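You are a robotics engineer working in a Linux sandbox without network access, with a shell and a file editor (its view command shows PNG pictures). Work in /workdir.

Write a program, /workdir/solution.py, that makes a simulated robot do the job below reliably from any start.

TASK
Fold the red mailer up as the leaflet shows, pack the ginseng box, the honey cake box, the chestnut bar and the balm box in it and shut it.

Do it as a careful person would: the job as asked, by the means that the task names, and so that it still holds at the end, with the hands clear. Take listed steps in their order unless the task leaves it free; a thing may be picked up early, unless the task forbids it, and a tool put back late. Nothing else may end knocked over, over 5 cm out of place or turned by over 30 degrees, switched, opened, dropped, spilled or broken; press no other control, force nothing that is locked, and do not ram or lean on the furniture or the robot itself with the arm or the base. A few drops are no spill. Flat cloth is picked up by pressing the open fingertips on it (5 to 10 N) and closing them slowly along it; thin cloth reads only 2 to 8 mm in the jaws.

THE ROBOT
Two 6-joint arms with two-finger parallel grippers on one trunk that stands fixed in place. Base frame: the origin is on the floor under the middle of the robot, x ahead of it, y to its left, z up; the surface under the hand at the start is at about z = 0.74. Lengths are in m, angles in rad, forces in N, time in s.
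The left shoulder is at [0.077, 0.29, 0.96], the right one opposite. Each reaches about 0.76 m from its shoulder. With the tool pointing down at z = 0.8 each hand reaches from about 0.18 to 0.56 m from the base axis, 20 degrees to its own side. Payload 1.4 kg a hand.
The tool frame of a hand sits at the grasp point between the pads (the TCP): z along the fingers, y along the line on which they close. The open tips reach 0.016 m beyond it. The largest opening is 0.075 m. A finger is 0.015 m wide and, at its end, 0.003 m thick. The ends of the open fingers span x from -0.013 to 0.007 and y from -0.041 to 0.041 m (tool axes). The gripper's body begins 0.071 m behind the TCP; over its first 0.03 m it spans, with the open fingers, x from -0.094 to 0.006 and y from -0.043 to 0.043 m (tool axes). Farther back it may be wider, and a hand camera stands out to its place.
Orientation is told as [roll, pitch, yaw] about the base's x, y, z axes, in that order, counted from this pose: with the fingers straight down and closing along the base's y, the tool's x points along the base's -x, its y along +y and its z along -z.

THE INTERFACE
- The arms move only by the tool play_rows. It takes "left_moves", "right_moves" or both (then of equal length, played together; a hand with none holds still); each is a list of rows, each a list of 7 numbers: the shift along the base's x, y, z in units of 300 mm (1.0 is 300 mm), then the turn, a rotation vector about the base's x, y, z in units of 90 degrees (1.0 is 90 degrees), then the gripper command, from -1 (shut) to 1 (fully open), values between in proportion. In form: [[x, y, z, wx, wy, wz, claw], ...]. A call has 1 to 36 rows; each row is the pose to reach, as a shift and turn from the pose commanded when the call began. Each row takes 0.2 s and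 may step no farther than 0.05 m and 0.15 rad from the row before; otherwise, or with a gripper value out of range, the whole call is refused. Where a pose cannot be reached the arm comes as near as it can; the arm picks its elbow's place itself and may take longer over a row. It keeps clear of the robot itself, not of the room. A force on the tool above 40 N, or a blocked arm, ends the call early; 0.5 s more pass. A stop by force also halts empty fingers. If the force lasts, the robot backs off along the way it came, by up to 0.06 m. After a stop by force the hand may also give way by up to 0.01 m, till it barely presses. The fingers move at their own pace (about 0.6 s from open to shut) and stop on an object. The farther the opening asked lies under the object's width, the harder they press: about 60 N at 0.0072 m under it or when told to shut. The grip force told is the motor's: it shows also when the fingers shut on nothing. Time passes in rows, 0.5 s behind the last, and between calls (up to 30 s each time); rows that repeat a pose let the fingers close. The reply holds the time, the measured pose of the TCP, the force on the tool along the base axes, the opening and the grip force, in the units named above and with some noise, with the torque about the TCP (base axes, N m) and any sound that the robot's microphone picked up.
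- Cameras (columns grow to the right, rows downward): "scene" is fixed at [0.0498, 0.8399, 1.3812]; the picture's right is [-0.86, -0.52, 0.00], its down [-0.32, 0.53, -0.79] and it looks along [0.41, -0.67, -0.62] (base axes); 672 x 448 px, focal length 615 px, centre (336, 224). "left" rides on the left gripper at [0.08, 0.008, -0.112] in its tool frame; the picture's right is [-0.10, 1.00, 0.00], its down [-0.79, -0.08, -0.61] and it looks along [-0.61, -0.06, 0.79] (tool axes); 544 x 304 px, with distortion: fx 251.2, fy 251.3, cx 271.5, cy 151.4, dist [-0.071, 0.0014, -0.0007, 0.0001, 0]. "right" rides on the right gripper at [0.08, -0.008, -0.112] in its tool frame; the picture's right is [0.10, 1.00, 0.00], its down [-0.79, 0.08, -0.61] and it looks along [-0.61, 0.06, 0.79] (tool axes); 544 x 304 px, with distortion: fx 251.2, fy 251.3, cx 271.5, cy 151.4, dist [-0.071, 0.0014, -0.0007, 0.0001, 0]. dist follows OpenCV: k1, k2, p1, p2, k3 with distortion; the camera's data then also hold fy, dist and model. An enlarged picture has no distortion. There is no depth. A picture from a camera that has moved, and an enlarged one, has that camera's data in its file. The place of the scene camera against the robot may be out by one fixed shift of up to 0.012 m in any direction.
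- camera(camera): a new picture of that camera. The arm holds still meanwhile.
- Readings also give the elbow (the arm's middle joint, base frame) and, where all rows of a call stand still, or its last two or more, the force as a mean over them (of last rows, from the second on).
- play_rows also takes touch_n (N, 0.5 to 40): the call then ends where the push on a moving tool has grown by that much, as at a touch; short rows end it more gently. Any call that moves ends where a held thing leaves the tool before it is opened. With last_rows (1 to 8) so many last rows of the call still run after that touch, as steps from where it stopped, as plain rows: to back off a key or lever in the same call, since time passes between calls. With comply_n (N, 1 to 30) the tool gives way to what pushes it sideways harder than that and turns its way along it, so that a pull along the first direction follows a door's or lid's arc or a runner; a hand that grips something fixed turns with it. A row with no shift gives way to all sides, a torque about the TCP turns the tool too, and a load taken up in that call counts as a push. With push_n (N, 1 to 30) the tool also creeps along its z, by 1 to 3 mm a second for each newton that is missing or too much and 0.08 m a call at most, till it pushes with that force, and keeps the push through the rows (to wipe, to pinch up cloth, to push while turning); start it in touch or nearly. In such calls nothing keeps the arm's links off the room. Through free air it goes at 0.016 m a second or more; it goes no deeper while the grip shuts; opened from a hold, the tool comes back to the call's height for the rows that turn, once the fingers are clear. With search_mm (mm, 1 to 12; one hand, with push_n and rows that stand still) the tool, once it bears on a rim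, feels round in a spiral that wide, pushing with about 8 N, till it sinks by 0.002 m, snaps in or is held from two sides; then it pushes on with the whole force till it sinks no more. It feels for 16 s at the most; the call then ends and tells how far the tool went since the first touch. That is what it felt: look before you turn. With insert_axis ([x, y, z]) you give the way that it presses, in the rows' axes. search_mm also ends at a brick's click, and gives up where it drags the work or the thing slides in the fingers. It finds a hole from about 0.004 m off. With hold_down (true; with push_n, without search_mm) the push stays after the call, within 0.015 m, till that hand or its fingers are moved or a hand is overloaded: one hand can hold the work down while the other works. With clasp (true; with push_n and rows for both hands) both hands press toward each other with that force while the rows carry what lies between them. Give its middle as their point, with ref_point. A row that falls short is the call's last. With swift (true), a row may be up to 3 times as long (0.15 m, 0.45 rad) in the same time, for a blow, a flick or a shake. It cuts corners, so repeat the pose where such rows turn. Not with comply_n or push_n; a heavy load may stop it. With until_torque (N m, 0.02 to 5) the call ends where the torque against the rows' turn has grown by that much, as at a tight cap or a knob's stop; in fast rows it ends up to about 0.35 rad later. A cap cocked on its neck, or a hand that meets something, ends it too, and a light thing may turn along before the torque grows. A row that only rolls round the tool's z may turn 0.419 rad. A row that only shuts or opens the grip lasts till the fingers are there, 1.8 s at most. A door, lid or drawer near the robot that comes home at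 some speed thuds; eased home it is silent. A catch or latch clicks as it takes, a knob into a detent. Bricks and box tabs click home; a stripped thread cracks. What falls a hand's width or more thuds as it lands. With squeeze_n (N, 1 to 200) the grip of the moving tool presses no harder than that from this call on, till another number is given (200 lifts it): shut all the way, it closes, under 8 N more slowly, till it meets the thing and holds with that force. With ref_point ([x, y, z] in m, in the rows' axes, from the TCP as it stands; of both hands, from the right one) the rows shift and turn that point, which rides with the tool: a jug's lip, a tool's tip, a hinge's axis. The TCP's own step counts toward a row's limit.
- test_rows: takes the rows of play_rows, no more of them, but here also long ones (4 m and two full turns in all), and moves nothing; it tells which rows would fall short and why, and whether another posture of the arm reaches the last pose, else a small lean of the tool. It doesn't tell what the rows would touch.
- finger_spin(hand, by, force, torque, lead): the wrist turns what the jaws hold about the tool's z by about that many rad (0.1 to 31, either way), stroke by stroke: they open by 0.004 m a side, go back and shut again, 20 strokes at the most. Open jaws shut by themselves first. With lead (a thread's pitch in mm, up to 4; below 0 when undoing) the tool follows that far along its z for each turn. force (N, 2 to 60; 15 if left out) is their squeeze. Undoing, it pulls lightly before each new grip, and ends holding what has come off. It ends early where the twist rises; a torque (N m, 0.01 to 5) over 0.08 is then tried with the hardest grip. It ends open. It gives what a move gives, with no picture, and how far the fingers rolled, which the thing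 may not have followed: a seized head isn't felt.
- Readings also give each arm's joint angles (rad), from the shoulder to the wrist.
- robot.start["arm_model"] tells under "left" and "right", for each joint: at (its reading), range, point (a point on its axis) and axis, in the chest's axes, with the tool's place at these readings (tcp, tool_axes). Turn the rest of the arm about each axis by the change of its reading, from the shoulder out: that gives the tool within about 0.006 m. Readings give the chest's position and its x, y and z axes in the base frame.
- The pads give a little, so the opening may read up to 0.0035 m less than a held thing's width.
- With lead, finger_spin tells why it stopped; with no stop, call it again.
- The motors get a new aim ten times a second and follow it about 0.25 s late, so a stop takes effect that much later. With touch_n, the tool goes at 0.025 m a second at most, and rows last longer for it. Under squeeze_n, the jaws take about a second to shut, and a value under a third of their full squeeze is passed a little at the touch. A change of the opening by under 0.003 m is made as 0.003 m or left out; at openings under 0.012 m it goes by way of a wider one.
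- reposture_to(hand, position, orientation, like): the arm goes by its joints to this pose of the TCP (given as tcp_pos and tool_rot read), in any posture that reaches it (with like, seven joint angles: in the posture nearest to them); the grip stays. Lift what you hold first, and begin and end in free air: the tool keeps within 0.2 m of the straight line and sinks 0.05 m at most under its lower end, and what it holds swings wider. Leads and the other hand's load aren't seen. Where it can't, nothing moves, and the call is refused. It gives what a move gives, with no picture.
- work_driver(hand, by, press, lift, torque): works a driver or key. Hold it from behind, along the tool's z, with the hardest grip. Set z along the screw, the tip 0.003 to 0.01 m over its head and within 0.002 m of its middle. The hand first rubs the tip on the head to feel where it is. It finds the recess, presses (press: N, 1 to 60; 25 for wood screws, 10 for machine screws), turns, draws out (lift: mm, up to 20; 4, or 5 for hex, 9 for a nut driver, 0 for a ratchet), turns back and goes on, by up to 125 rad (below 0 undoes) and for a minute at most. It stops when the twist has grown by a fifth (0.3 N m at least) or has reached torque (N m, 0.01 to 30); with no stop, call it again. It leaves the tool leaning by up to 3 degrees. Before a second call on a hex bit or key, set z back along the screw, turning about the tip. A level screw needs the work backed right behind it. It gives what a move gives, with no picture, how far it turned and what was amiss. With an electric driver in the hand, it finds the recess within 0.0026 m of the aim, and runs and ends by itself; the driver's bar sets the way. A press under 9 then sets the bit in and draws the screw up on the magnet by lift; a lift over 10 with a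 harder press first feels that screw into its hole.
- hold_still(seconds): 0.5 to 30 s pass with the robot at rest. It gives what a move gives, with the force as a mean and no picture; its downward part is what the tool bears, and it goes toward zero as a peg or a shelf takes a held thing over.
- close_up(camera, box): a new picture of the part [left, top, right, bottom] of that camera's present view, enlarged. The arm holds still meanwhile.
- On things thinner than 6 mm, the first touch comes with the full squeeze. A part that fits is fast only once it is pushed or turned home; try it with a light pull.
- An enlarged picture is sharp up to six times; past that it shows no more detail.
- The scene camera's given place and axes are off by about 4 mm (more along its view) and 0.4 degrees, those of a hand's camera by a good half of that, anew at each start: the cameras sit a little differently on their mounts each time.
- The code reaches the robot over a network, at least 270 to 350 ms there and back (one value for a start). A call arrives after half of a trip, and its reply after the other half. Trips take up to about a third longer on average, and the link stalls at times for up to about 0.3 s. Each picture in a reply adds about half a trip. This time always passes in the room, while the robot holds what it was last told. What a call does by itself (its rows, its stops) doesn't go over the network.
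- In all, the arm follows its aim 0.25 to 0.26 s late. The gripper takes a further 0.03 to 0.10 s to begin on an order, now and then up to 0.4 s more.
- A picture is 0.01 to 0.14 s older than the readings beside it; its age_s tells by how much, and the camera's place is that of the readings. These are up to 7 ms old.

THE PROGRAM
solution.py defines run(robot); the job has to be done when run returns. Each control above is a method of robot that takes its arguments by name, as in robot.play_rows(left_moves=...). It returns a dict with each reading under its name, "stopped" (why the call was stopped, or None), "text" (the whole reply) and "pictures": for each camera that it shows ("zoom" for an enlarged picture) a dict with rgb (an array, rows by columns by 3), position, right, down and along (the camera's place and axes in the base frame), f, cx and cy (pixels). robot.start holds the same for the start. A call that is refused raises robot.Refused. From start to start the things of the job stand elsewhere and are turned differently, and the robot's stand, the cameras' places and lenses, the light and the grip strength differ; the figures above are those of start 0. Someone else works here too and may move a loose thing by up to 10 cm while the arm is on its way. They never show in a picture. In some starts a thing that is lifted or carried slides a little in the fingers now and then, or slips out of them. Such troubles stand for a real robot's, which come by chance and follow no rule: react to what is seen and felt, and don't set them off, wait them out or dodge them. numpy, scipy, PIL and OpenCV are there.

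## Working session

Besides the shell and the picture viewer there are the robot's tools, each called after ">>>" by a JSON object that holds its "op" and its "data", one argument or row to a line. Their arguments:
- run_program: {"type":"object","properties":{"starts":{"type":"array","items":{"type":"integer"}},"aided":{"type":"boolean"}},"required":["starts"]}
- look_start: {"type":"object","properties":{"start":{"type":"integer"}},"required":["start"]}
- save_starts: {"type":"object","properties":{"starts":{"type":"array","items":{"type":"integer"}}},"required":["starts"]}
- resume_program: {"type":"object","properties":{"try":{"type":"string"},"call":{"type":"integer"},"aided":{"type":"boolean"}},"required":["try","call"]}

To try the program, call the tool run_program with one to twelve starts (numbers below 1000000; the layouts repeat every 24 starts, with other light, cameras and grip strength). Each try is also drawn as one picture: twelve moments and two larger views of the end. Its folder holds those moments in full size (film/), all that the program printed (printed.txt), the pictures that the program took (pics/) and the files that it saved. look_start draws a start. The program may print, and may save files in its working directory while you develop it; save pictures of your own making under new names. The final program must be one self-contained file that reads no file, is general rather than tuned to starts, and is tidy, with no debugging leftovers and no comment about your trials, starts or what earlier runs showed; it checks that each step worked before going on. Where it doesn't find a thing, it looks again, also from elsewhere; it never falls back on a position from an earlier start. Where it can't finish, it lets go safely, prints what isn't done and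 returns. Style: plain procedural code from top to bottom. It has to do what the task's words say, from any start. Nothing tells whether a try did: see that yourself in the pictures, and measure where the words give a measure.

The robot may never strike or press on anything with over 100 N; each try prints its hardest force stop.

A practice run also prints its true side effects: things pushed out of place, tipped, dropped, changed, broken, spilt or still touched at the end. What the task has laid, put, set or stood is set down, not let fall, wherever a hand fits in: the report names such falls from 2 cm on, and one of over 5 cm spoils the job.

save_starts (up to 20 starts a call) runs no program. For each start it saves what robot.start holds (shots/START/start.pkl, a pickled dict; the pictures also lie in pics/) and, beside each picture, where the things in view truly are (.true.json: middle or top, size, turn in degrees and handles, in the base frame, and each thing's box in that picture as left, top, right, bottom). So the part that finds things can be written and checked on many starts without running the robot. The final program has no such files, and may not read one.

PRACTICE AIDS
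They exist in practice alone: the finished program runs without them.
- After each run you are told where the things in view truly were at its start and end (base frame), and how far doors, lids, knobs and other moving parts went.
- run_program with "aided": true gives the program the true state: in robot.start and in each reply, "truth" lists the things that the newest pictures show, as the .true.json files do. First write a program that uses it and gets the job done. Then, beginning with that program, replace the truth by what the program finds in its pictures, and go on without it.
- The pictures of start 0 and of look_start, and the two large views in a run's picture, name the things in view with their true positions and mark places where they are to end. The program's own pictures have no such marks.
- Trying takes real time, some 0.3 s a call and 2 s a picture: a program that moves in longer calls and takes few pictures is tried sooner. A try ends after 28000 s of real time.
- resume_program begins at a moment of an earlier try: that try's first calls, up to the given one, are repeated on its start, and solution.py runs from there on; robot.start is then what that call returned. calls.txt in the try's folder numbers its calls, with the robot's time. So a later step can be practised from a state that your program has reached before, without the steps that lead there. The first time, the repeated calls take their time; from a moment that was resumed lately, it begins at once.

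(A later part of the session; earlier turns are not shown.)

```bash
cd /workdir && cat src/30_fold.py
```

```text
# ---------------------------------------------------------------- folding

def park(hand, gap=None):
    """The waypoint at which a hand is out of the way on its own side."""
    return np.array([0.30, -0.36 * SIDE[hand], 0.98]), DOWN, gap


def overview():
    """Pictures of the whole table from high up."""
    views = []
    for x, y, roll in ((0.34, 0.16, 0), (0.41, 0.36, 0), (0.33, 0.52, 80), (0.24, 0.40, 0)):
        travel(**{hand: [(np.array([x, -SIDE[hand] * y, 0.96]), yawed(SIDE[hand] * roll) @ DOWN, 75)] for hand in HANDS})
        views += [picture(camera) for camera in HANDS + (('scene',) if y > 0.38 else ())]
    return views


def survey():
    """Pictures of the flat blank from many postures of both hands, and what they tell about the arms."""
    high, low = overview(), []
    print('blank', find_blank(high), frame())
    place = frame()
    set_frame(0.38, np.clip(place[1], -0.1, 0.03), -90)
    for u, v, z, *lean in ((130, -40, 170, 0, 0, 0), (130, -15, 80, 0, 25, 0), (130, -68, 80, 21, 0, 90),
                           (130, 20, 80, 40, 30, 92), (200, -40, 80, 48, 10, 0), (160, -60, 80, 22, 8, -70)):
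        travel(**{hand: [at((SIDE[hand] * u, v, z), leaning(hand, *lean), 75)] for hand in HANDS})
        low += [picture(hand) for hand in HANDS]
    set_frame(*place)
    return calibrate(high + low)


def drag_to(x, y, yaw):
    """Slides the flat blank to a new place under the fingertips of both hands."""
    spots = {hand: np.array([SIDE[hand] * 140, 0]) for hand in HANDS}
    axes = {hand: tool((-0.15 * SIDE[hand], 0, -1), (0, -1, 0)) for hand in HANDS}
    move(**{hand: [at((*spots[hand], 60), axes[hand], 0), at((*spots[hand], 14), axes[hand])] for hand in HANDS})
    level = {hand: touch_down(hand) - 2 for hand in HANDS}
    start = np.array([*S.origin[:2], np.degrees(np.arctan2(S.axes[1, 0], S.axes[0, 0]))])
    paths = {hand: [] for hand in HANDS}
    for s in (0, 0, 0, 0.2, 0.4, 0.6, 0.8, 1):
        set_frame(*(start + s * ((x, y, yaw) - start)))
        for hand in HANDS:
            paths[hand].append(at((*spots[hand], level[hand]), axes[hand]))
    press = dict(step=6, push_n=7, insert_axis=[0, 0, -1])
    move(**paths, **press)
    dbg('dragged', *HANDS)
    for _ in range(2):
        short = {hand: np.append(spots[hand] - tip(hand)[:2], 0) for hand in HANDS}
        if max(map(np.linalg.norm, short.values())) > 4:
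            move(**{hand: [by(1.1 * short[hand], hand)] for hand in HANDS}, **press)
            dbg('more', *HANDS)
    lift_off(*HANDS)


def press_on(hand, spot, axes, newtons=20, approach=50):
    go(hand, at((*spot, approach), axes, 0), at((*spot, 16), axes))
    touch_down(hand)
    push(hand, (0, 0, -newtons))


def prise_up_front():
    """Holds the back wall down and lifts the front edge by friction, till the blank stays bent at the back crease."""
    u, spot, radius = -50, (30, 114), 196
    hook, hold = leaning('left', 0, -1, 90), leaning('right', 24, -12, -70)
    move(left=[at((u, -150, 45), hook, 0), at((u, -143, 16), hook)],
         right=[at((*spot, 45), hold, 0), at((*spot, 16), hold)])
    touch_down('right')
    level = touch_down('left', 2.5)
    go('left', by((0, 0, -7), 'left'))
    push('right', (0, 0, -9))
    dbg('pushing', 'right')
    go('right', by((0, -42, 0), 'right'), step=5, rest=1)
    dbg('dragged', 'right')
    push('right', (0, -4, -23))
    S.origin = world((0, tip('left')[1] + 132.5, 0))
    dbg('held', *HANDS)

    def arc(angle, along, axes, gap=0, ahead=0, sink=0):
        across = 1.4 * min(angle / 12, 1)
        force = (0, along * cos(angle) + across * sin(angle), across * cos(angle) - along * sin(angle))
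        point = (u, 63.5 - (radius - ahead) * cos(angle), level - sink + (radius - ahead) * sin(angle))
        return strained('left', at(point, axes, gap, -1), force)

    go('left', arc(0, 8, hook, sink=7), step=12)
    go('left', *[arc(angle, 8, leaning('left', 0, -1 - angle / 2, 90)) for angle in (2, 4, 7, 10, 14, 17, 20)], step=6, rest=10)
    dbg('20', 'left')
    go('left', arc(10, 7, leaning('left', 0, -5, 90)), arc(3, 5, hook), arc(3, 0, hook, ahead=-15), step=12)
    dbg('down', 'left')

    scoop = leaning('left', 0, 24, 90)
    go('left', at((u, -146, 40), scoop, 20, -1), at((u, -140, 14), scoop, 75, -1))
    level = touch_down('left', 2.5, finger=-1)
    go('left', arc(0, 5, scoop, 75, sink=-1), step=12, rest=1)
    dbg('scoop', 'left')
    go('left', *[arc(angle, 5, scoop, 75) for angle in (1, 2, 4, 7, 10)], step=6)
    dbg('10', 'left')
    go('left', *[arc(angle, 3, scoop, 75, ahead=4 + angle / 5) for angle in (20, 30, 40, 50, 60, 70, 78, 85)], step=12)
    dbg('85', *HANDS)
    wait(10)
    go('left', *[arc(angle, 0, scoop, 75, ahead=22) for angle in (72, 60, 48)], step=20)
    dbg('48', 'left')
    go('left', arc(48, 0, scoop, 35, ahead=22), arc(48, 0, scoop, 0, ahead=22), step=8, rest=3)
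    dbg('pinched', 'left')
    lift_off('right', height=60)


def raise_front():
    """Stands the pinched front wall up and folds it on, so that it springs back upright."""
    u, upright = -50, leaning('left', 6, 0, 90)
    set_frame(0.378, S.origin[1], -100)
    go('left', at((u, -55, 95), leaning('left', 3, 12, 90)), at((u, -66.5, 60), upright), step=15)
    dbg('upright', 'left')
    grip = touch_down('left', 4, depth=10)
    S.origin = world((0, tip('left')[1] + 66.5, 0))
    dbg('touched', 'left')
    press_on('right', (80, 22), leaning('right', 32, 0, 10))

    def arc(angle, gap, radius=47):
        point = (u, -66.5 - radius * cos(angle) - 1.5 * sin(angle), 1.5 + radius * sin(angle) - 1.5 * cos(angle))
        return at(point, upright, gap, -1)

    go('left', strained('left', arc(90, 12, grip), (0, 3, 0)), rest=1)
    dbg('opened', 'left')
    follow('left', [arc(92, 30), *[arc(angle, 55) for angle in (98, 106, 114, 122, 129, 135, 135)]], step=12)
    dbg('135', 'left')
    push('left', (0, 3, -13), rounds=3)
    wait(20)
    dbg('flat', *HANDS)
    lift_off('left', height=12)
    go('left', at((u, -70, 52), upright, 55, -1), at((u, -66.5, 52), upright), at((u, -66.5, 100), upright), step=20)
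    dbg('front', 'left')


def raise_back():
    """Turns the lid over like a page, so that the back wall springs back upright."""

    def page(angle, radius, u=78, out=50, behind=8):
        point = (u, 66.5 + radius * cos(angle) + behind * sin(angle), radius * sin(angle) - behind * cos(angle))
        return at(point, leaning('right', out, 0, 0))

    press_on('left', (-165, -25), leaning('left', 20, 0, -55), 20, approach=100)
    lift_off('right', height=60)
    S.folds.update(front=82, back=40)
    locate('front', 'back')
    dbg('holding', 'left')
    go('right', at((200, 90, 110), page(0, 0, out=56)[1], 0), page(15, 130, 200, 56))
    go('right', page(13, 130, out=56), step=25)
    dbg('under', 'right')
    go('right', page(25, 148, out=56), page(40, 160, out=56), page(55, 160, out=56), step=20)
    dbg('55', 'right')
    go('right', page(70, 150, out=54), page(85, 135), step=20)
    dbg('85', 'right')
    go('right', page(100, 125), page(116, 115), page(128, 105), step=20)
    dbg('pass2', 'right')
    follow('right', [page(132, 88), page(135, 72), page(137, 62), page(137, 62)], step=20)
    dbg('hinge', 'right')
    push('right', (0, -3, -11), rounds=3)
    wait(20)
    dbg('pressed', *HANDS)
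    lift_off('right', height=12)
    go('right', *[page(angle, 100, 85) for angle in (125, 110, 95, 78)], page(72, 115, 190), step=25)
    dbg('rest2', 'right')
    lift_off('left', height=100)
    go('right', at((200, 0, 160), page(0, 0)[1]))
    S.folds.update(back=82)


def tuck_ears(hand):
    """Sweeps both ears on one side round with a fingertip, so far that they spring back square to their walls."""
    side, holder = SIDE[hand], OTHER[hand]
    # For each angle of an ear, how the hand leans so that only the fingertip touches it.
    leans = {1: {-30: (60, 2, 20), 0: (62, -8, 20), 30: (63, -6, 20), 55: (59, 18, 20), 80: (58, 30, 24), 95: (47, 28, 68), 110: (39, 26, 98), 160: (40, 32, 92)},
             -1: {0: (18, 13, -70), 35: (22, 8, -70), 70: (25, 3, -70), 130: (25, -4, -70), 160: (25, -12, -70)}}

    def sweep(end, angle, radius=46, z=21, behind=7):
        point = (side * (105 + radius * cos(angle) + behind * sin(angle)),
                 end * (67.5 - radius * sin(angle) + behind * cos(angle)), z)
        lean = [np.interp(angle, list(leans[end]), values) for values in zip(*leans[end].values())]
        return at(point, leaning(hand, *lean), 0)

    go(hand, at((side * 205, 0, 110), sweep(1, 35)[1], 0))
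    press_on(holder, (-side * 55, -5), leaning(holder, 20, 12, 90), approach=110)
    locate('front', 'back')
    low = sweep(1, -30)[1]
    go(hand, at((side * 210, 60, 70), low), at((side * 195, 106, 30), low), at((side * 152, 107, 22), low), step=30)
    for end in (1, -1):
        dbg('behind', hand)
        go(hand, *[sweep(end, angle) for angle in (0, 15, 30, 43, 55, 68, 80, 95, 110, 122)], step=10)
        dbg('120', hand)
        follow(hand, [sweep(end, angle) for angle in (140, 155, 158)], step=10)
        dbg('ear', hand)
        wait(8)
        go(hand, *[sweep(end, angle) for angle in (135, 110, 95, 80, 62)], step=20)
        dbg('rest', hand)
        if end == 1:
            go(hand, sweep(1, 55, z=80), sweep(-1, 30, z=95), sweep(-1, -40, z=85), sweep(-1, -40), step=30)
    go(hand, by((0, 0, 80), hand))
    lift_off(holder, height=110)
    S.folds.update({hand + ' front ear': 90, hand + ' back ear': 88, 'front': 77})
    locate('front', 'back', hand + ' front ear', hand + ' back ear')


def front_grip(hand, z, gap=None):
    return at((SIDE[hand] * 62, -68, z), leaning(hand, 21, 0, 90), gap)


def pinch_front(hand):
    go(hand, front_grip(hand, 115, 50))
    go(hand, front_grip(hand, 42), step=25)
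    jaws(hand, 0, rest=1)


def let_go_front(hand):
    go(hand, (S.pos[hand], S.rot[hand], None), (None, None, 30), rest=1)
    go(hand, by((0, 0, 75), hand))


def shift_box(hand, x, y, yaw):
    """Slides the mailer to another place by its front wall."""
    pinch_front(hand)
    set_frame(x, y, yaw)
    go(hand, front_grip(hand, 44), step=15, swing=0.08, rest=1)
    let_go_front(hand)


def raised(hand, angle, radius=110, behind=6):
    """The waypoint from which a fingertip props a side panel at an angle."""
    point = (SIDE[hand] * (108.3 + radius * cos(angle) + behind * sin(angle)), min(-15, angle - 45), radius * sin(angle) - behind * cos(angle))
    return at(point, leaning(hand, 50 - angle / 4, 10 + angle / 6, 0), 0)


def raise_side(hand):
    """Tilts the mailer by its front wall, slips a fingertip under one side panel and folds the panel up."""
    side, holder, scoop = SIDE[hand], OTHER[hand], leaning(hand, 50, 10, 0)
    go(hand, at((side * 262, -45, 110), scoop, 0))
    pinch_front(holder)
    dbg('pinched', holder)
    go(holder, front_grip(holder, 98), step=15)
    go(hand, at((side * 262, -45, 16), scoop), at((side * 222, -45, 11), scoop), step=25)
    dbg('under', *HANDS)
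    go(holder, front_grip(holder, 48), step=15)
    touch_down(holder, 4, depth=20)
    push(holder, (0, 0, -14))
    dbg('down', *HANDS)
    go(hand, *[raised(hand, angle) for angle in (15, 30, 45, 60, 75, 88)], step=15)
    dbg('raised', hand)


def leave_side(hand):
    go(hand, raised(hand, 60), raised(hand, 30, 120), step=30)
    let_go_front(OTHER[hand])
    S.folds.update({hand + ' outer': 38, hand + ' top': 4, hand + ' inner': 3, 'front': 83})
    locate('back', hand + ' outer')
    go(hand, raised(hand, 25, 160), raised(hand, 50, 170))


def right_back_wall(hand):
    """Nudges the lid forward by its wing, till the back ears stand on the base."""
    side, axes = SIDE[hand], leaning(hand, 50, 12, 0)
    go(hand, *[at((side * u, v, 130), axes) for u, v in ((205, 40), (185, 122), (138, 122))])
    go(hand, at((side * 138, 67, 130), axes), step=12, rest=8)
    dbg('nudged', hand)
    go(hand, at((side * 138, 100, 130), axes), step=10)
    go(hand, at((side * 190, 100, 130), axes), at((side * 225, 20, 130), axes))
    dbg('left alone', hand)


def take_up_side(hand):
    go(hand, raised(hand, 22, 160), raised(hand, 22))
    go(hand, *[raised(hand, angle) for angle in (45, 60, 75, 88)], step=20)
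    dbg('raised', *HANDS)


def roll_side(hand):
    """Rolls the inner half of a propped side wall over the ears and presses its tabs into their slots."""
    side, holder = SIDE[hand], OTHER[hand]

    def rolled(angle, out, gap=75, radius=46, behind=6):
        point = (side * (108.3 - radius * sin(angle) + behind * cos(angle)), -12, 64.5 + radius * cos(angle) + behind * sin(angle))
        return at(point, leaning(hand, out, 25, 0), gap, side)

    def astride(inner, gap, z, v=-12, back=25):
        return at((side * (inner + gap / 2), v, z), leaning(hand, 0, back, 0), gap)

    def home():
        return mocked() or abs(now(hand + ' inner wall') - 90) + abs(now(hand + ' wall top') - 90) < 15

    go(hand, rolled(3, 24, 0), *[rolled(3, 22, gap) for gap in (15, 30, 45, 60, 75)], step=12)
    if not go(hand, *[rolled(angle, 22 - angle / 4) for angle in (12, 30, 50, 68, 82)], step=12): raise Failed
    dbg('rolled', *HANDS)
    if not go(hand, astride(62, 75, 60), astride(64, 75, 46), step=6, rest=1): raise Failed
    dbg('over', hand)
    if not go(hand, astride(66, 60, 44), astride(68, 46, 40), astride(74, 39, 32), step=4, rest=1): raise Failed
    dbg('half', hand)
    go(hand, astride(78, 35, 24), astride(80, 33, 18), step=6, rest=1)
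    dbg('deep', hand)
    go(hand, astride(84, 29, 20, 5, 38), astride(86, 27, 30, 28, 53), step=8, rest=1)
    dbg('leant', hand)
    for gap in (20, 15, 11):
        go(hand, astride(110.5 - gap, gap, 30, 28, 53), rest=2)
        dbg(f'gap{gap}', hand)
    snap('narrow', (side * 90, 0, 30), 0.22)
    for gap in (11, 14, 0):
        go(hand, (None, None, gap), rest=2)
        go(hand, by((0, 0, -22), hand), step=3, touch_n=6)
        dbg('touched', hand)
        rest = S.pos[hand], S.rot[hand], None
        for newtons in (12, 22, 32, 42):
            if not go(hand, strained(hand, rest, (0, 0, -newtons), PALM), step=10, rest=1): break
            dbg(f'pressed{newtons}', hand)
            if S.force[hand][2] > 28: break
        snap('pressed', (side * 90, 0, 30), 0.22)
        go(hand, astride(110.5 - max(gap, 11), max(gap, 11), 32, 28, 53), step=5, rest=1)
        dbg('eased', hand)
        go(hand, astride(88, 27, 32, 28, 53), rest=2)
        dbg('opened', hand)
        if home():
            break
        go(hand, astride(99.5, 11, 30, 28, 53), rest=2)
    go(hand, astride(88, 34, 34, 28, 53), astride(88, 34, 100, 20, 45), step=25)
    dbg('off', hand)
    let_go_front(holder)
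    S.folds.update({hand + ' outer': 90, hand + ' top': 90, hand + ' inner': 90, 'front': 86, 'back': 86})
    locate('back', hand + ' outer')
    return home()
```

```bash
cd /workdir && cat src/40_pack.py src/50_shut.py dev/harness.py
```

```text
# ---------------------------------------------------------------- packing

SIZES = {'ginseng box': (105, 42, 18), 'honey cake box': (75, 50, 18), 'chestnut bar': (100, 34, 17), 'balm box': (85, 36, 18)}
# They lie side by side across the base. name: (hand, u where it is lowered, u where it is left, tilt that clears the side wall)
SLOTS = {'honey cake box': ('left', -14, -14, 0), 'ginseng box': ('left', -69, -64, 13),
         'balm box': ('right', 40, 32, 0), 'chestnut bar': ('right', 75, 68, 14)}


def over(place, z, lean=28, gap=None):
    """The waypoint with the fingertips at a height over a place (x, y, yaw), the straight edge and the lean toward its yaw."""
    axes = yawed(place[2] - 180) @ turn((0, -np.radians(lean), 0)) @ DOWN
    return np.array([*place[:2], TABLE + z / 1000]) - TIP * axes[:, 2], axes, gap


def pick(hand, name):
    width = SIZES[name][1]
    x, y, yaw = item_place(name)
    roll = (SIDE[hand] * (yaw - 180) + 60) % 180 - 60
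    place = x, y, 180 + SIDE[hand] * roll
    go(hand, over(place, 130, 0, 75), over(place, 110, 0), rest=1)
    if not mocked(): picture(hand)
    go(hand, over(place, 45, gap=min(75, width + 24)), over(place, 22))
    level = touch_down(hand, depth=-6)
    dbg('table', hand)
    go(hand, by((0, 0, 5), hand))
    jaws(hand, 0, squeeze_n=15, rest=3)
    dbg('gripped', hand)
    go(hand, over(place, 30), over(place, 110), step=30)
    dbg('lifted', hand)


def pack(name):
    hand, lowered, final, tilt = SLOTS[name]
    side, width = SIDE[hand], SIZES[name][1]

    def inside(u, z, v=2, tilt=tilt, gap=None):
        return at((u, v, z), turn(S.axes @ (0, -side * np.radians(tilt), 0)) @ leaning(hand, 0, 28, 0), gap)

    pick(hand, name)
    go(hand, inside(side * 250, 115, -30, 0), inside(lowered, 115, -30), inside(lowered, 100), rest=1)
    if not mocked(): picture(hand)
    go(hand, inside(lowered, 38), step=20)
    level = touch_down(hand, depth=2)
    dbg('floor', hand)
    go(hand, inside(lowered, level + 2), inside(final, level + 1, tilt=tilt * 0.7), step=3, rest=1)
    dbg('slid', hand)
    jaws(hand, S.gap[hand] + 5, rest=2, squeeze_n=200)
    dbg('opened', hand)
    go(hand, inside(final, 30, tilt=tilt * 0.7), step=8)
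    go(hand, inside(final, 100, -5, tilt * 0.7))
    items()


# ---------------------------------------------------------------- shutting

def hold_front(hand, place=None):
    pinch_front(hand)
    if place:
        set_frame(*place)
        go(hand, front_grip(hand, 44), step=15, swing=0.08, rest=1)
    touch_down(hand, 4, depth=20)
    push(hand, (0, 0, -14))


def fold_wing(hand, most=160):
    """Sweeps a wing of the upright lid round, so far that it springs back square."""
    side = SIDE[hand]
    leans = {-25: (60, 13, 12), 0: (65, 15, 14), 45: (62, 18, 14), 90: (53, 23, 4), 125: (27, 55, 2), 165: (24, 58, 0)}

    def sweep(angle, z=123, behind=7):
        radius = np.interp(angle, (0, 90, 160), (46, 37, 42))
        point = (side * (97.5 + radius * cos(angle) + behind * sin(angle)), 67.5 - radius * sin(angle) + behind * cos(angle) - 7 * cos(angle), z)
        lean = [np.interp(angle, list(leans), values) for values in zip(*leans.values())]
        return at(point, leaning(hand, *lean), 0)

    axes = sweep(-25)[1]
    go(hand, *[at((side * u, v, 132), axes, 0) for u, v in ((205, 20), (190, 105), (140, 102))])
    dbg('behind', hand)
    go(hand, *[sweep(angle) for angle in (0, 15, 30, 45)], step=10)
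    dbg('45', hand)
    go(hand, *[sweep(angle) for angle in (60, 75, 90, 105, 122)], step=10)
    dbg('120', hand)
    follow(hand, [sweep(angle) for angle in (140, most - 3, most)], step=10)
    dbg('wing', hand)
    wait(8)
    dbg('held', hand)
    go(hand, *[sweep(angle) for angle in (135, 110, 95, 80, 65)], step=20)
    dbg('rest', hand)
    go(hand, at((side * 185, -10, 140), sweep(65)[1]))
    S.folds[hand + ' wing'] = 90
    locate('lid', hand + ' wing')


def bend_flap(hand):
    """Pinches the tuck flap and turns it about its crease."""

    def grip(angle, gap=None, radius=24):
        axes = turn(S.axes[:, 0] * np.radians(angle)) @ leaning(hand, 55, 0, 90)
        return at((SIDE[hand] * 58, 67 - radius * sin(angle), 194 + radius * cos(angle)), axes, gap)

    go(hand, at((SIDE[hand] * 170, 0, 215), grip(0)[1], 50), at((SIDE[hand] * 125, 67, 232), grip(0)[1]))
    go(hand, grip(0), step=25)
    jaws(hand, 0, rest=2, squeeze_n=25)
    dbg('pinched', hand)
    go(hand, *[grip(angle) for angle in (13, 26, 39, 52, 65, 78)], swing=0.08, rest=1)
    dbg('bent', hand)
    wait(8)
    go(hand, grip(60), grip(45), swing=0.1)
    jaws(hand, 40, rest=1, squeeze_n=200)
    dbg('let go', hand)
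    go(hand, grip(45, radius=90))
    S.folds['flap'] = 45


def on_panel(name, u, v, lid, flap, off=0):
    """A point on (or off) the outside of the lid or the flap, and the way into the card there."""
    axes, shift = panel_poses({'back': S.folds['back'], 'lid': lid + 90 - S.folds['back'], 'flap': flap})[name]
    return axes @ (u, v, -off) + shift + (0, -1.5, 0), axes[:, 2]


def shut_lid():
    """Brings the lid down with open jaws astride its front crease, which keep the flap bent till it is behind the front wall."""
    u, prop, corner = 28, leaning('right', 54, -11, 0), np.array([0, 0, 2.5])
    stop = np.array([u + 10, 74, 42])

    def lean(back, out=24):
        return turn(S.axes[:, 0] * np.radians(back)) @ leaning('left', out, 0, 90)

    def astride(lid, flap, spare=0, off=0):
        axes = lean(*[np.interp(lid + flap, (45, 120, 140, 180), values) for values in ((22, 6, 6, 27), (36, 25, 24, 24))])
        point, (crease, inward) = on_panel('flap', u, 295, lid, flap, off)[0], on_panel('lid', u, 259, lid, flap)
        gap = min(75, (crease - point) @ inward / (axes[:, 1] @ S.axes @ inward) + spare)
        return at(point + corner + (0, max(0, tip('right')[1] - stop[1]), 0), axes, gap, -1)

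    def steer(*stages):
        for stage in stages:
            for _ in range(3):
                position, axes, gap = astride(*stage)
                tilted = turn(rotvec(S.aim['left'][1] @ S.rot['left'].T)) @ axes
                beyond = S.axes @ np.clip(lag('left') * (0, 1, 1), -40, 40) / 1000
                go('left', (position + TIP * (axes[:, 2] - tilted[:, 2]) + beyond, tilted, gap), step=8)
                dbg(f'{stage}', *HANDS)
                if np.linalg.norm((local(astride(*stage)[0]) - local(S.pos['left']))[1:]) < 4:
                    break

    lid, flap = S.folds['lid'] + S.folds['back'] - 90, S.folds['flap']
    travel(left=[astride(lid, flap, 99, 60), astride(lid, flap, 99, 14)],
           right=[at((190, 30, 90), prop, 0), at((150, 90, 60), prop), at(stop + (0, 14, 0), prop)])
    move(left=[astride(lid, flap, 99)], right=[at(stop, prop)], step=8)
    steer((10, 54, 99), (21, 66, 99), (31, 78, 20), (38, 90, 8), (43, 102, 2), (48, 112), (55, 116), (62, 116), (67, 114), (71, 111))
    snap('in', (0, 0, 80), 0.35)
    S.origin = world((0, max(0, tip('right')[1] - stop[1]), 0))
    spot = 129.5 + np.linalg.norm((tip('left', 1) - on_panel('lid', u, 129.5, 0, 0)[0])[1:])

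    def on_lid(lid, newtons=3):
        point, inward = on_panel('lid', u, spot, lid, 90)
        return strained('left', at(point + corner, lean(8), 75, 1), inward * newtons)

    move(left=[on_lid(72)], right=[(S.pos['right'] + S.axes @ (0, 0.003, 0), S.rot['right'], None)], step=6, rest=1)
    dbg('eased', *HANDS)
    for lid in (77, 82, 86, 90):
        go('left', on_lid(lid, 4), step=5, rest=1)
        dbg(f'down{lid}', 'left')
    for newtons in (8, 14):
        push('left', (0, 0, -newtons), rounds=3)
        dbg('pressed', 'left')
    wait(15)
    dbg('pressed', 'left')
    snap('pressed', (0, 0, 60), 0.35)
    lift_off('left', height=70)
    dbg('off', 'left')
    go('right', by((0, 14, 0), 'right'), at((150, 90, 60), prop), at((190, 30, 120), prop))
    travel(left=[(np.array([0.24, 0.3, 0.95]), DOWN, 75)], right=[park('right')])
    S.folds.update(lid=90, flap=90)
    locate('lid')
    wait(20)
    snap('shut', (0, 0, 60), 0.35)
    dbg('end')

# ---------------- dev harness
import pickle,builtins,time
np.set_printoptions(precision=1,suppress=True,linewidth=200)
_LOG=open('log.txt','w')
def print(*a): builtins.print(*a,file=_LOG);_LOG.flush()
S.truth={};S.n=0
_note=note
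def note(r):
    for t in r.get('truth',[]): S.truth[t['name']]=t
    if r.get('stopped') and 'changed by as much' not in r['stopped']: print('   !!',r['stopped'][:140])
    for l in r.get('text','').split('\n'):
        if 'out of reach' in l or any(w in l.lower() for w in('sound','heard','click','microph')): print('   !!',l[:200])
    return _note(r)
def start(robot):
    S.robot=robot;note(robot.start)
    for h in HANDS: S.sent[h]=S.read[h];S.aim[h]=(S.pos[h],S.rot[h],S.gap[h] if S.gap[h]>4 else 0)
S.T=np.zeros(3);S.Tc=np.zeros(2)
def to_cal(x,y,yaw): return np.r_[S.Tc+yawed(S.T[2])[:2,:2]@((x,y)-S.Tc)+S.T[:2],yaw+S.T[2]]
def true_place(): m=S.truth['red mailer'];return to_cal(*m['centre'][:2],m['yaw'])
def true_frame(): set_frame(*true_place())
def tie():
    m=S.truth['red mailer'];S.Tc=np.array(m['centre'][:2]);S.T=frame()-(*S.Tc,m['yaw']);print('tie',S.T*(1e3,1e3,1),*[np.degrees(S.errors[h][:6]) for h in HANDS])
def now(n): return 0 if mocked() else S.truth['red mailer '+n]['now']
def ang():
    t={x['name']:x for x in S.reply.get('truth',[])};m=S.truth['red mailer']
    return ' '.join(f"{''.join(w[0] for w in n.split()[2:])}={x['now']:.0f}" for n,x in sorted(t.items()) if 'now' in x and abs(x['now'])>0.9)+f" |M{np.round(local(np.r_[true_place()[:2],m['centre'][2]]),0)} {true_place()[2]-frame()[2]:.0f}"+(f" tilt{m['tilt']}" if m['tilt'] else '')
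def dbg(tag,*hs):
    print(f"{tag} #{0 if mocked() else S.robot.n}",' '.join(f"{h[0]}{np.round(tip(h))} lag{np.round(lag(h))} F{np.round(S.axes.T@S.force[h],1)}"+(f" o{S.gap[h]:.1f}" if S.gap[h]>1 else '')+(f" g{S.reply[h+'_finger_force']:.0f} T{S.reply[h+'_torque'][0]:.2f}" if S.gap[h]>1 and S.reply.get(h+'_finger_force',0)>3 else '') for h in hs).replace('. ',' ').replace('.]',']').replace('  ',' '),ang())
def proj(c,P):
    d=np.asarray(P,float)-c['position'];z=d@c['along'];return c['cx']+c['f']*(d@c['right'])/z,c['cy']+c['f']*(d@c['down'])/z
def keep(tag,r,key):
    for t in r.get('truth',[]): S.truth[t['name']]=t
    S.reply=dict(S.reply,truth=r.get('truth',[]))
    S.n+=1;pic=r['pictures'][key]
    if replaying(): return pic
    pickle.dump(dict(tag=tag,pic=pic,p=dict(S.pos),R=dict(S.rot),o=dict(S.gap),truth=dict(S.truth)),open(f'k{S.n:03d}_{tag}.pkl','wb'))
    return pic
def snap(tag,point=None,w=0.55,cam='scene'):
    if mocked(): return
    if point is None or cam!='scene' or not hasattr(S,'scene'):
        pic=keep(tag,S.robot.camera(camera=cam),cam)
        if cam=='scene': S.scene=pic
        return
    P=world(point);u,v=proj(S.scene,P);s=w*S.scene['f']/np.linalg.norm(P-S.scene['position'])
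    keep(tag,S.robot.close_up(camera='scene',box=[int(x) for x in(max(0,u-s/2),max(0,v-s/3),min(672,u+s/2),min(448,v+s/3))]),'zoom')
def picture(camera):
    r=S.robot.camera(camera=camera);pic=r['pictures'][camera]
    for t in r.get('truth',[]): S.truth[t['name']]=t
    S.n+=1;v=as_view(camera,pic)
    if camera=='scene': S.scene=pic
    if not replaying(): pickle.dump(dict(tag='%d'%S.robot.n,view={k:x for k,x in v.items() if k not in('red','clear')},pos=dict(S.pos),rot=dict(S.rot),pic=pic,errors=S.errors,frame=frame(),folds=dict(S.folds),truth=dict(S.truth),place=true_place(),gap=dict(S.gap)),open(f'v{S.robot.n:03d}_{camera}.pkl','wb'))
    return v
LONG={'outer':'outer wall','top':'wall top','inner':'inner wall','front':'front wall','back':'back wall','wing':'lid wing','flap':'tuck flap'}
def tname(n): return 'red mailer '+' '.join(n.split()[:-1]+[LONG.get(n.split()[-1],n.split()[-1])])
def locate(*loose,**k):
    if mocked(): return
    sd,found=look(*loose,**k);e=(frame()-true_place())*(1e3,1e3,1)
    print(f'look #{S.robot.n} err',e,'sd',sd[:3]*(1e3,1e3,1),found,' '.join(f"{n}={S.folds[n]:.0f}/{S.truth.get(tname(n),{}).get('now',-99):.0f}" for n in loose))
    if np.hypot(*e[:2])>5 or abs(e[2])>2: print('   LOOK OFF');true_frame()
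def mocked(): return type(S.robot).__name__=='Mock'
import glob,os,json
class Proxy:
    """records replies; on a resumed try serves the recorded ones first"""
    def __init__(s,robot,n=0):
        s.r=robot;s.Refused=robot.Refused;s.old=[];s.start=robot.start;s.f=open('rec.pkl','wb');s.i=open('rec.idx','w');s.n=n
        if robot.start.get('t',0)>0.05 and not n:
            key=s.key(robot.start);best=None
            for d in sorted(glob.glob('/workdir/runs/*/rec.idx'),reverse=True)[:150]:
                for n,l in enumerate(open(d)):
                    k=json.loads(l)
                    if n and abs(k[0]-key[0])<0.6 and len(k)==len(key):
                        e=np.abs(np.subtract(k,key)[1:]).max()+.001*abs(k[0]-key[0])
                        if best is None or e<best[0]-1e-9: best=e,d,n
            assert best[0]<.002,best
            f=open(best[1][:-3]+'pkl','rb');recs=[pickle.load(f) for _ in range(best[2]+1)]
            builtins.print('resumed',best,file=_LOG);s.start=recs[0][1];s.old=recs[1:]
        s.put('start',s.start)
    def key(s,r): return [r.get('t',0)]+[float(x) for h in HANDS for x in r.get(h+'_tcp_pos',[])]
    def put(s,name,r):
        pickle.dump((name,r),s.f);s.f.flush();s.i.write(json.dumps(s.key(r))+'\n');s.i.flush()
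    def __getattr__(s,name):
        def call(**k):
            if s.old:
                n,r=s.old.pop(0)
                if n!=name: builtins.print('REPLAY MISMATCH',s.n,n,name,file=_LOG)
            else: r=getattr(s.r,name)(**k)
            s.n+=1;s.put(name,r);return r
        return call
_start=start
def start(robot): _start(robot if type(robot).__name__=='Mock' else Proxy(robot))
def replaying(): return not mocked() and len(S.robot.old)>0
_print=print
def print(*a):
    if not (S.robot is not None and replaying()): _print(*a)

_survey=survey
def survey():
    if not mocked(): f=_survey();print('survey',f);tie();return
    global picture,calibrate,find_blank
    picture=lambda c:None;calibrate=find_blank=lambda v:None;_survey()

def load_state(robot,run,n):
    for k,v in pickle.load(open(f'/workdir/tmp/state_{run}_{n}.pkl','rb')).items(): setattr(S,k,v)
    if type(robot).__name__=='Mock':
        S.robot=robot
        for h in HANDS: robot.p[h],robot.R[h]=S.sent[h]
        note(robot.rep())
    else: S.robot=Proxy(robot,n);note(robot.start)
```

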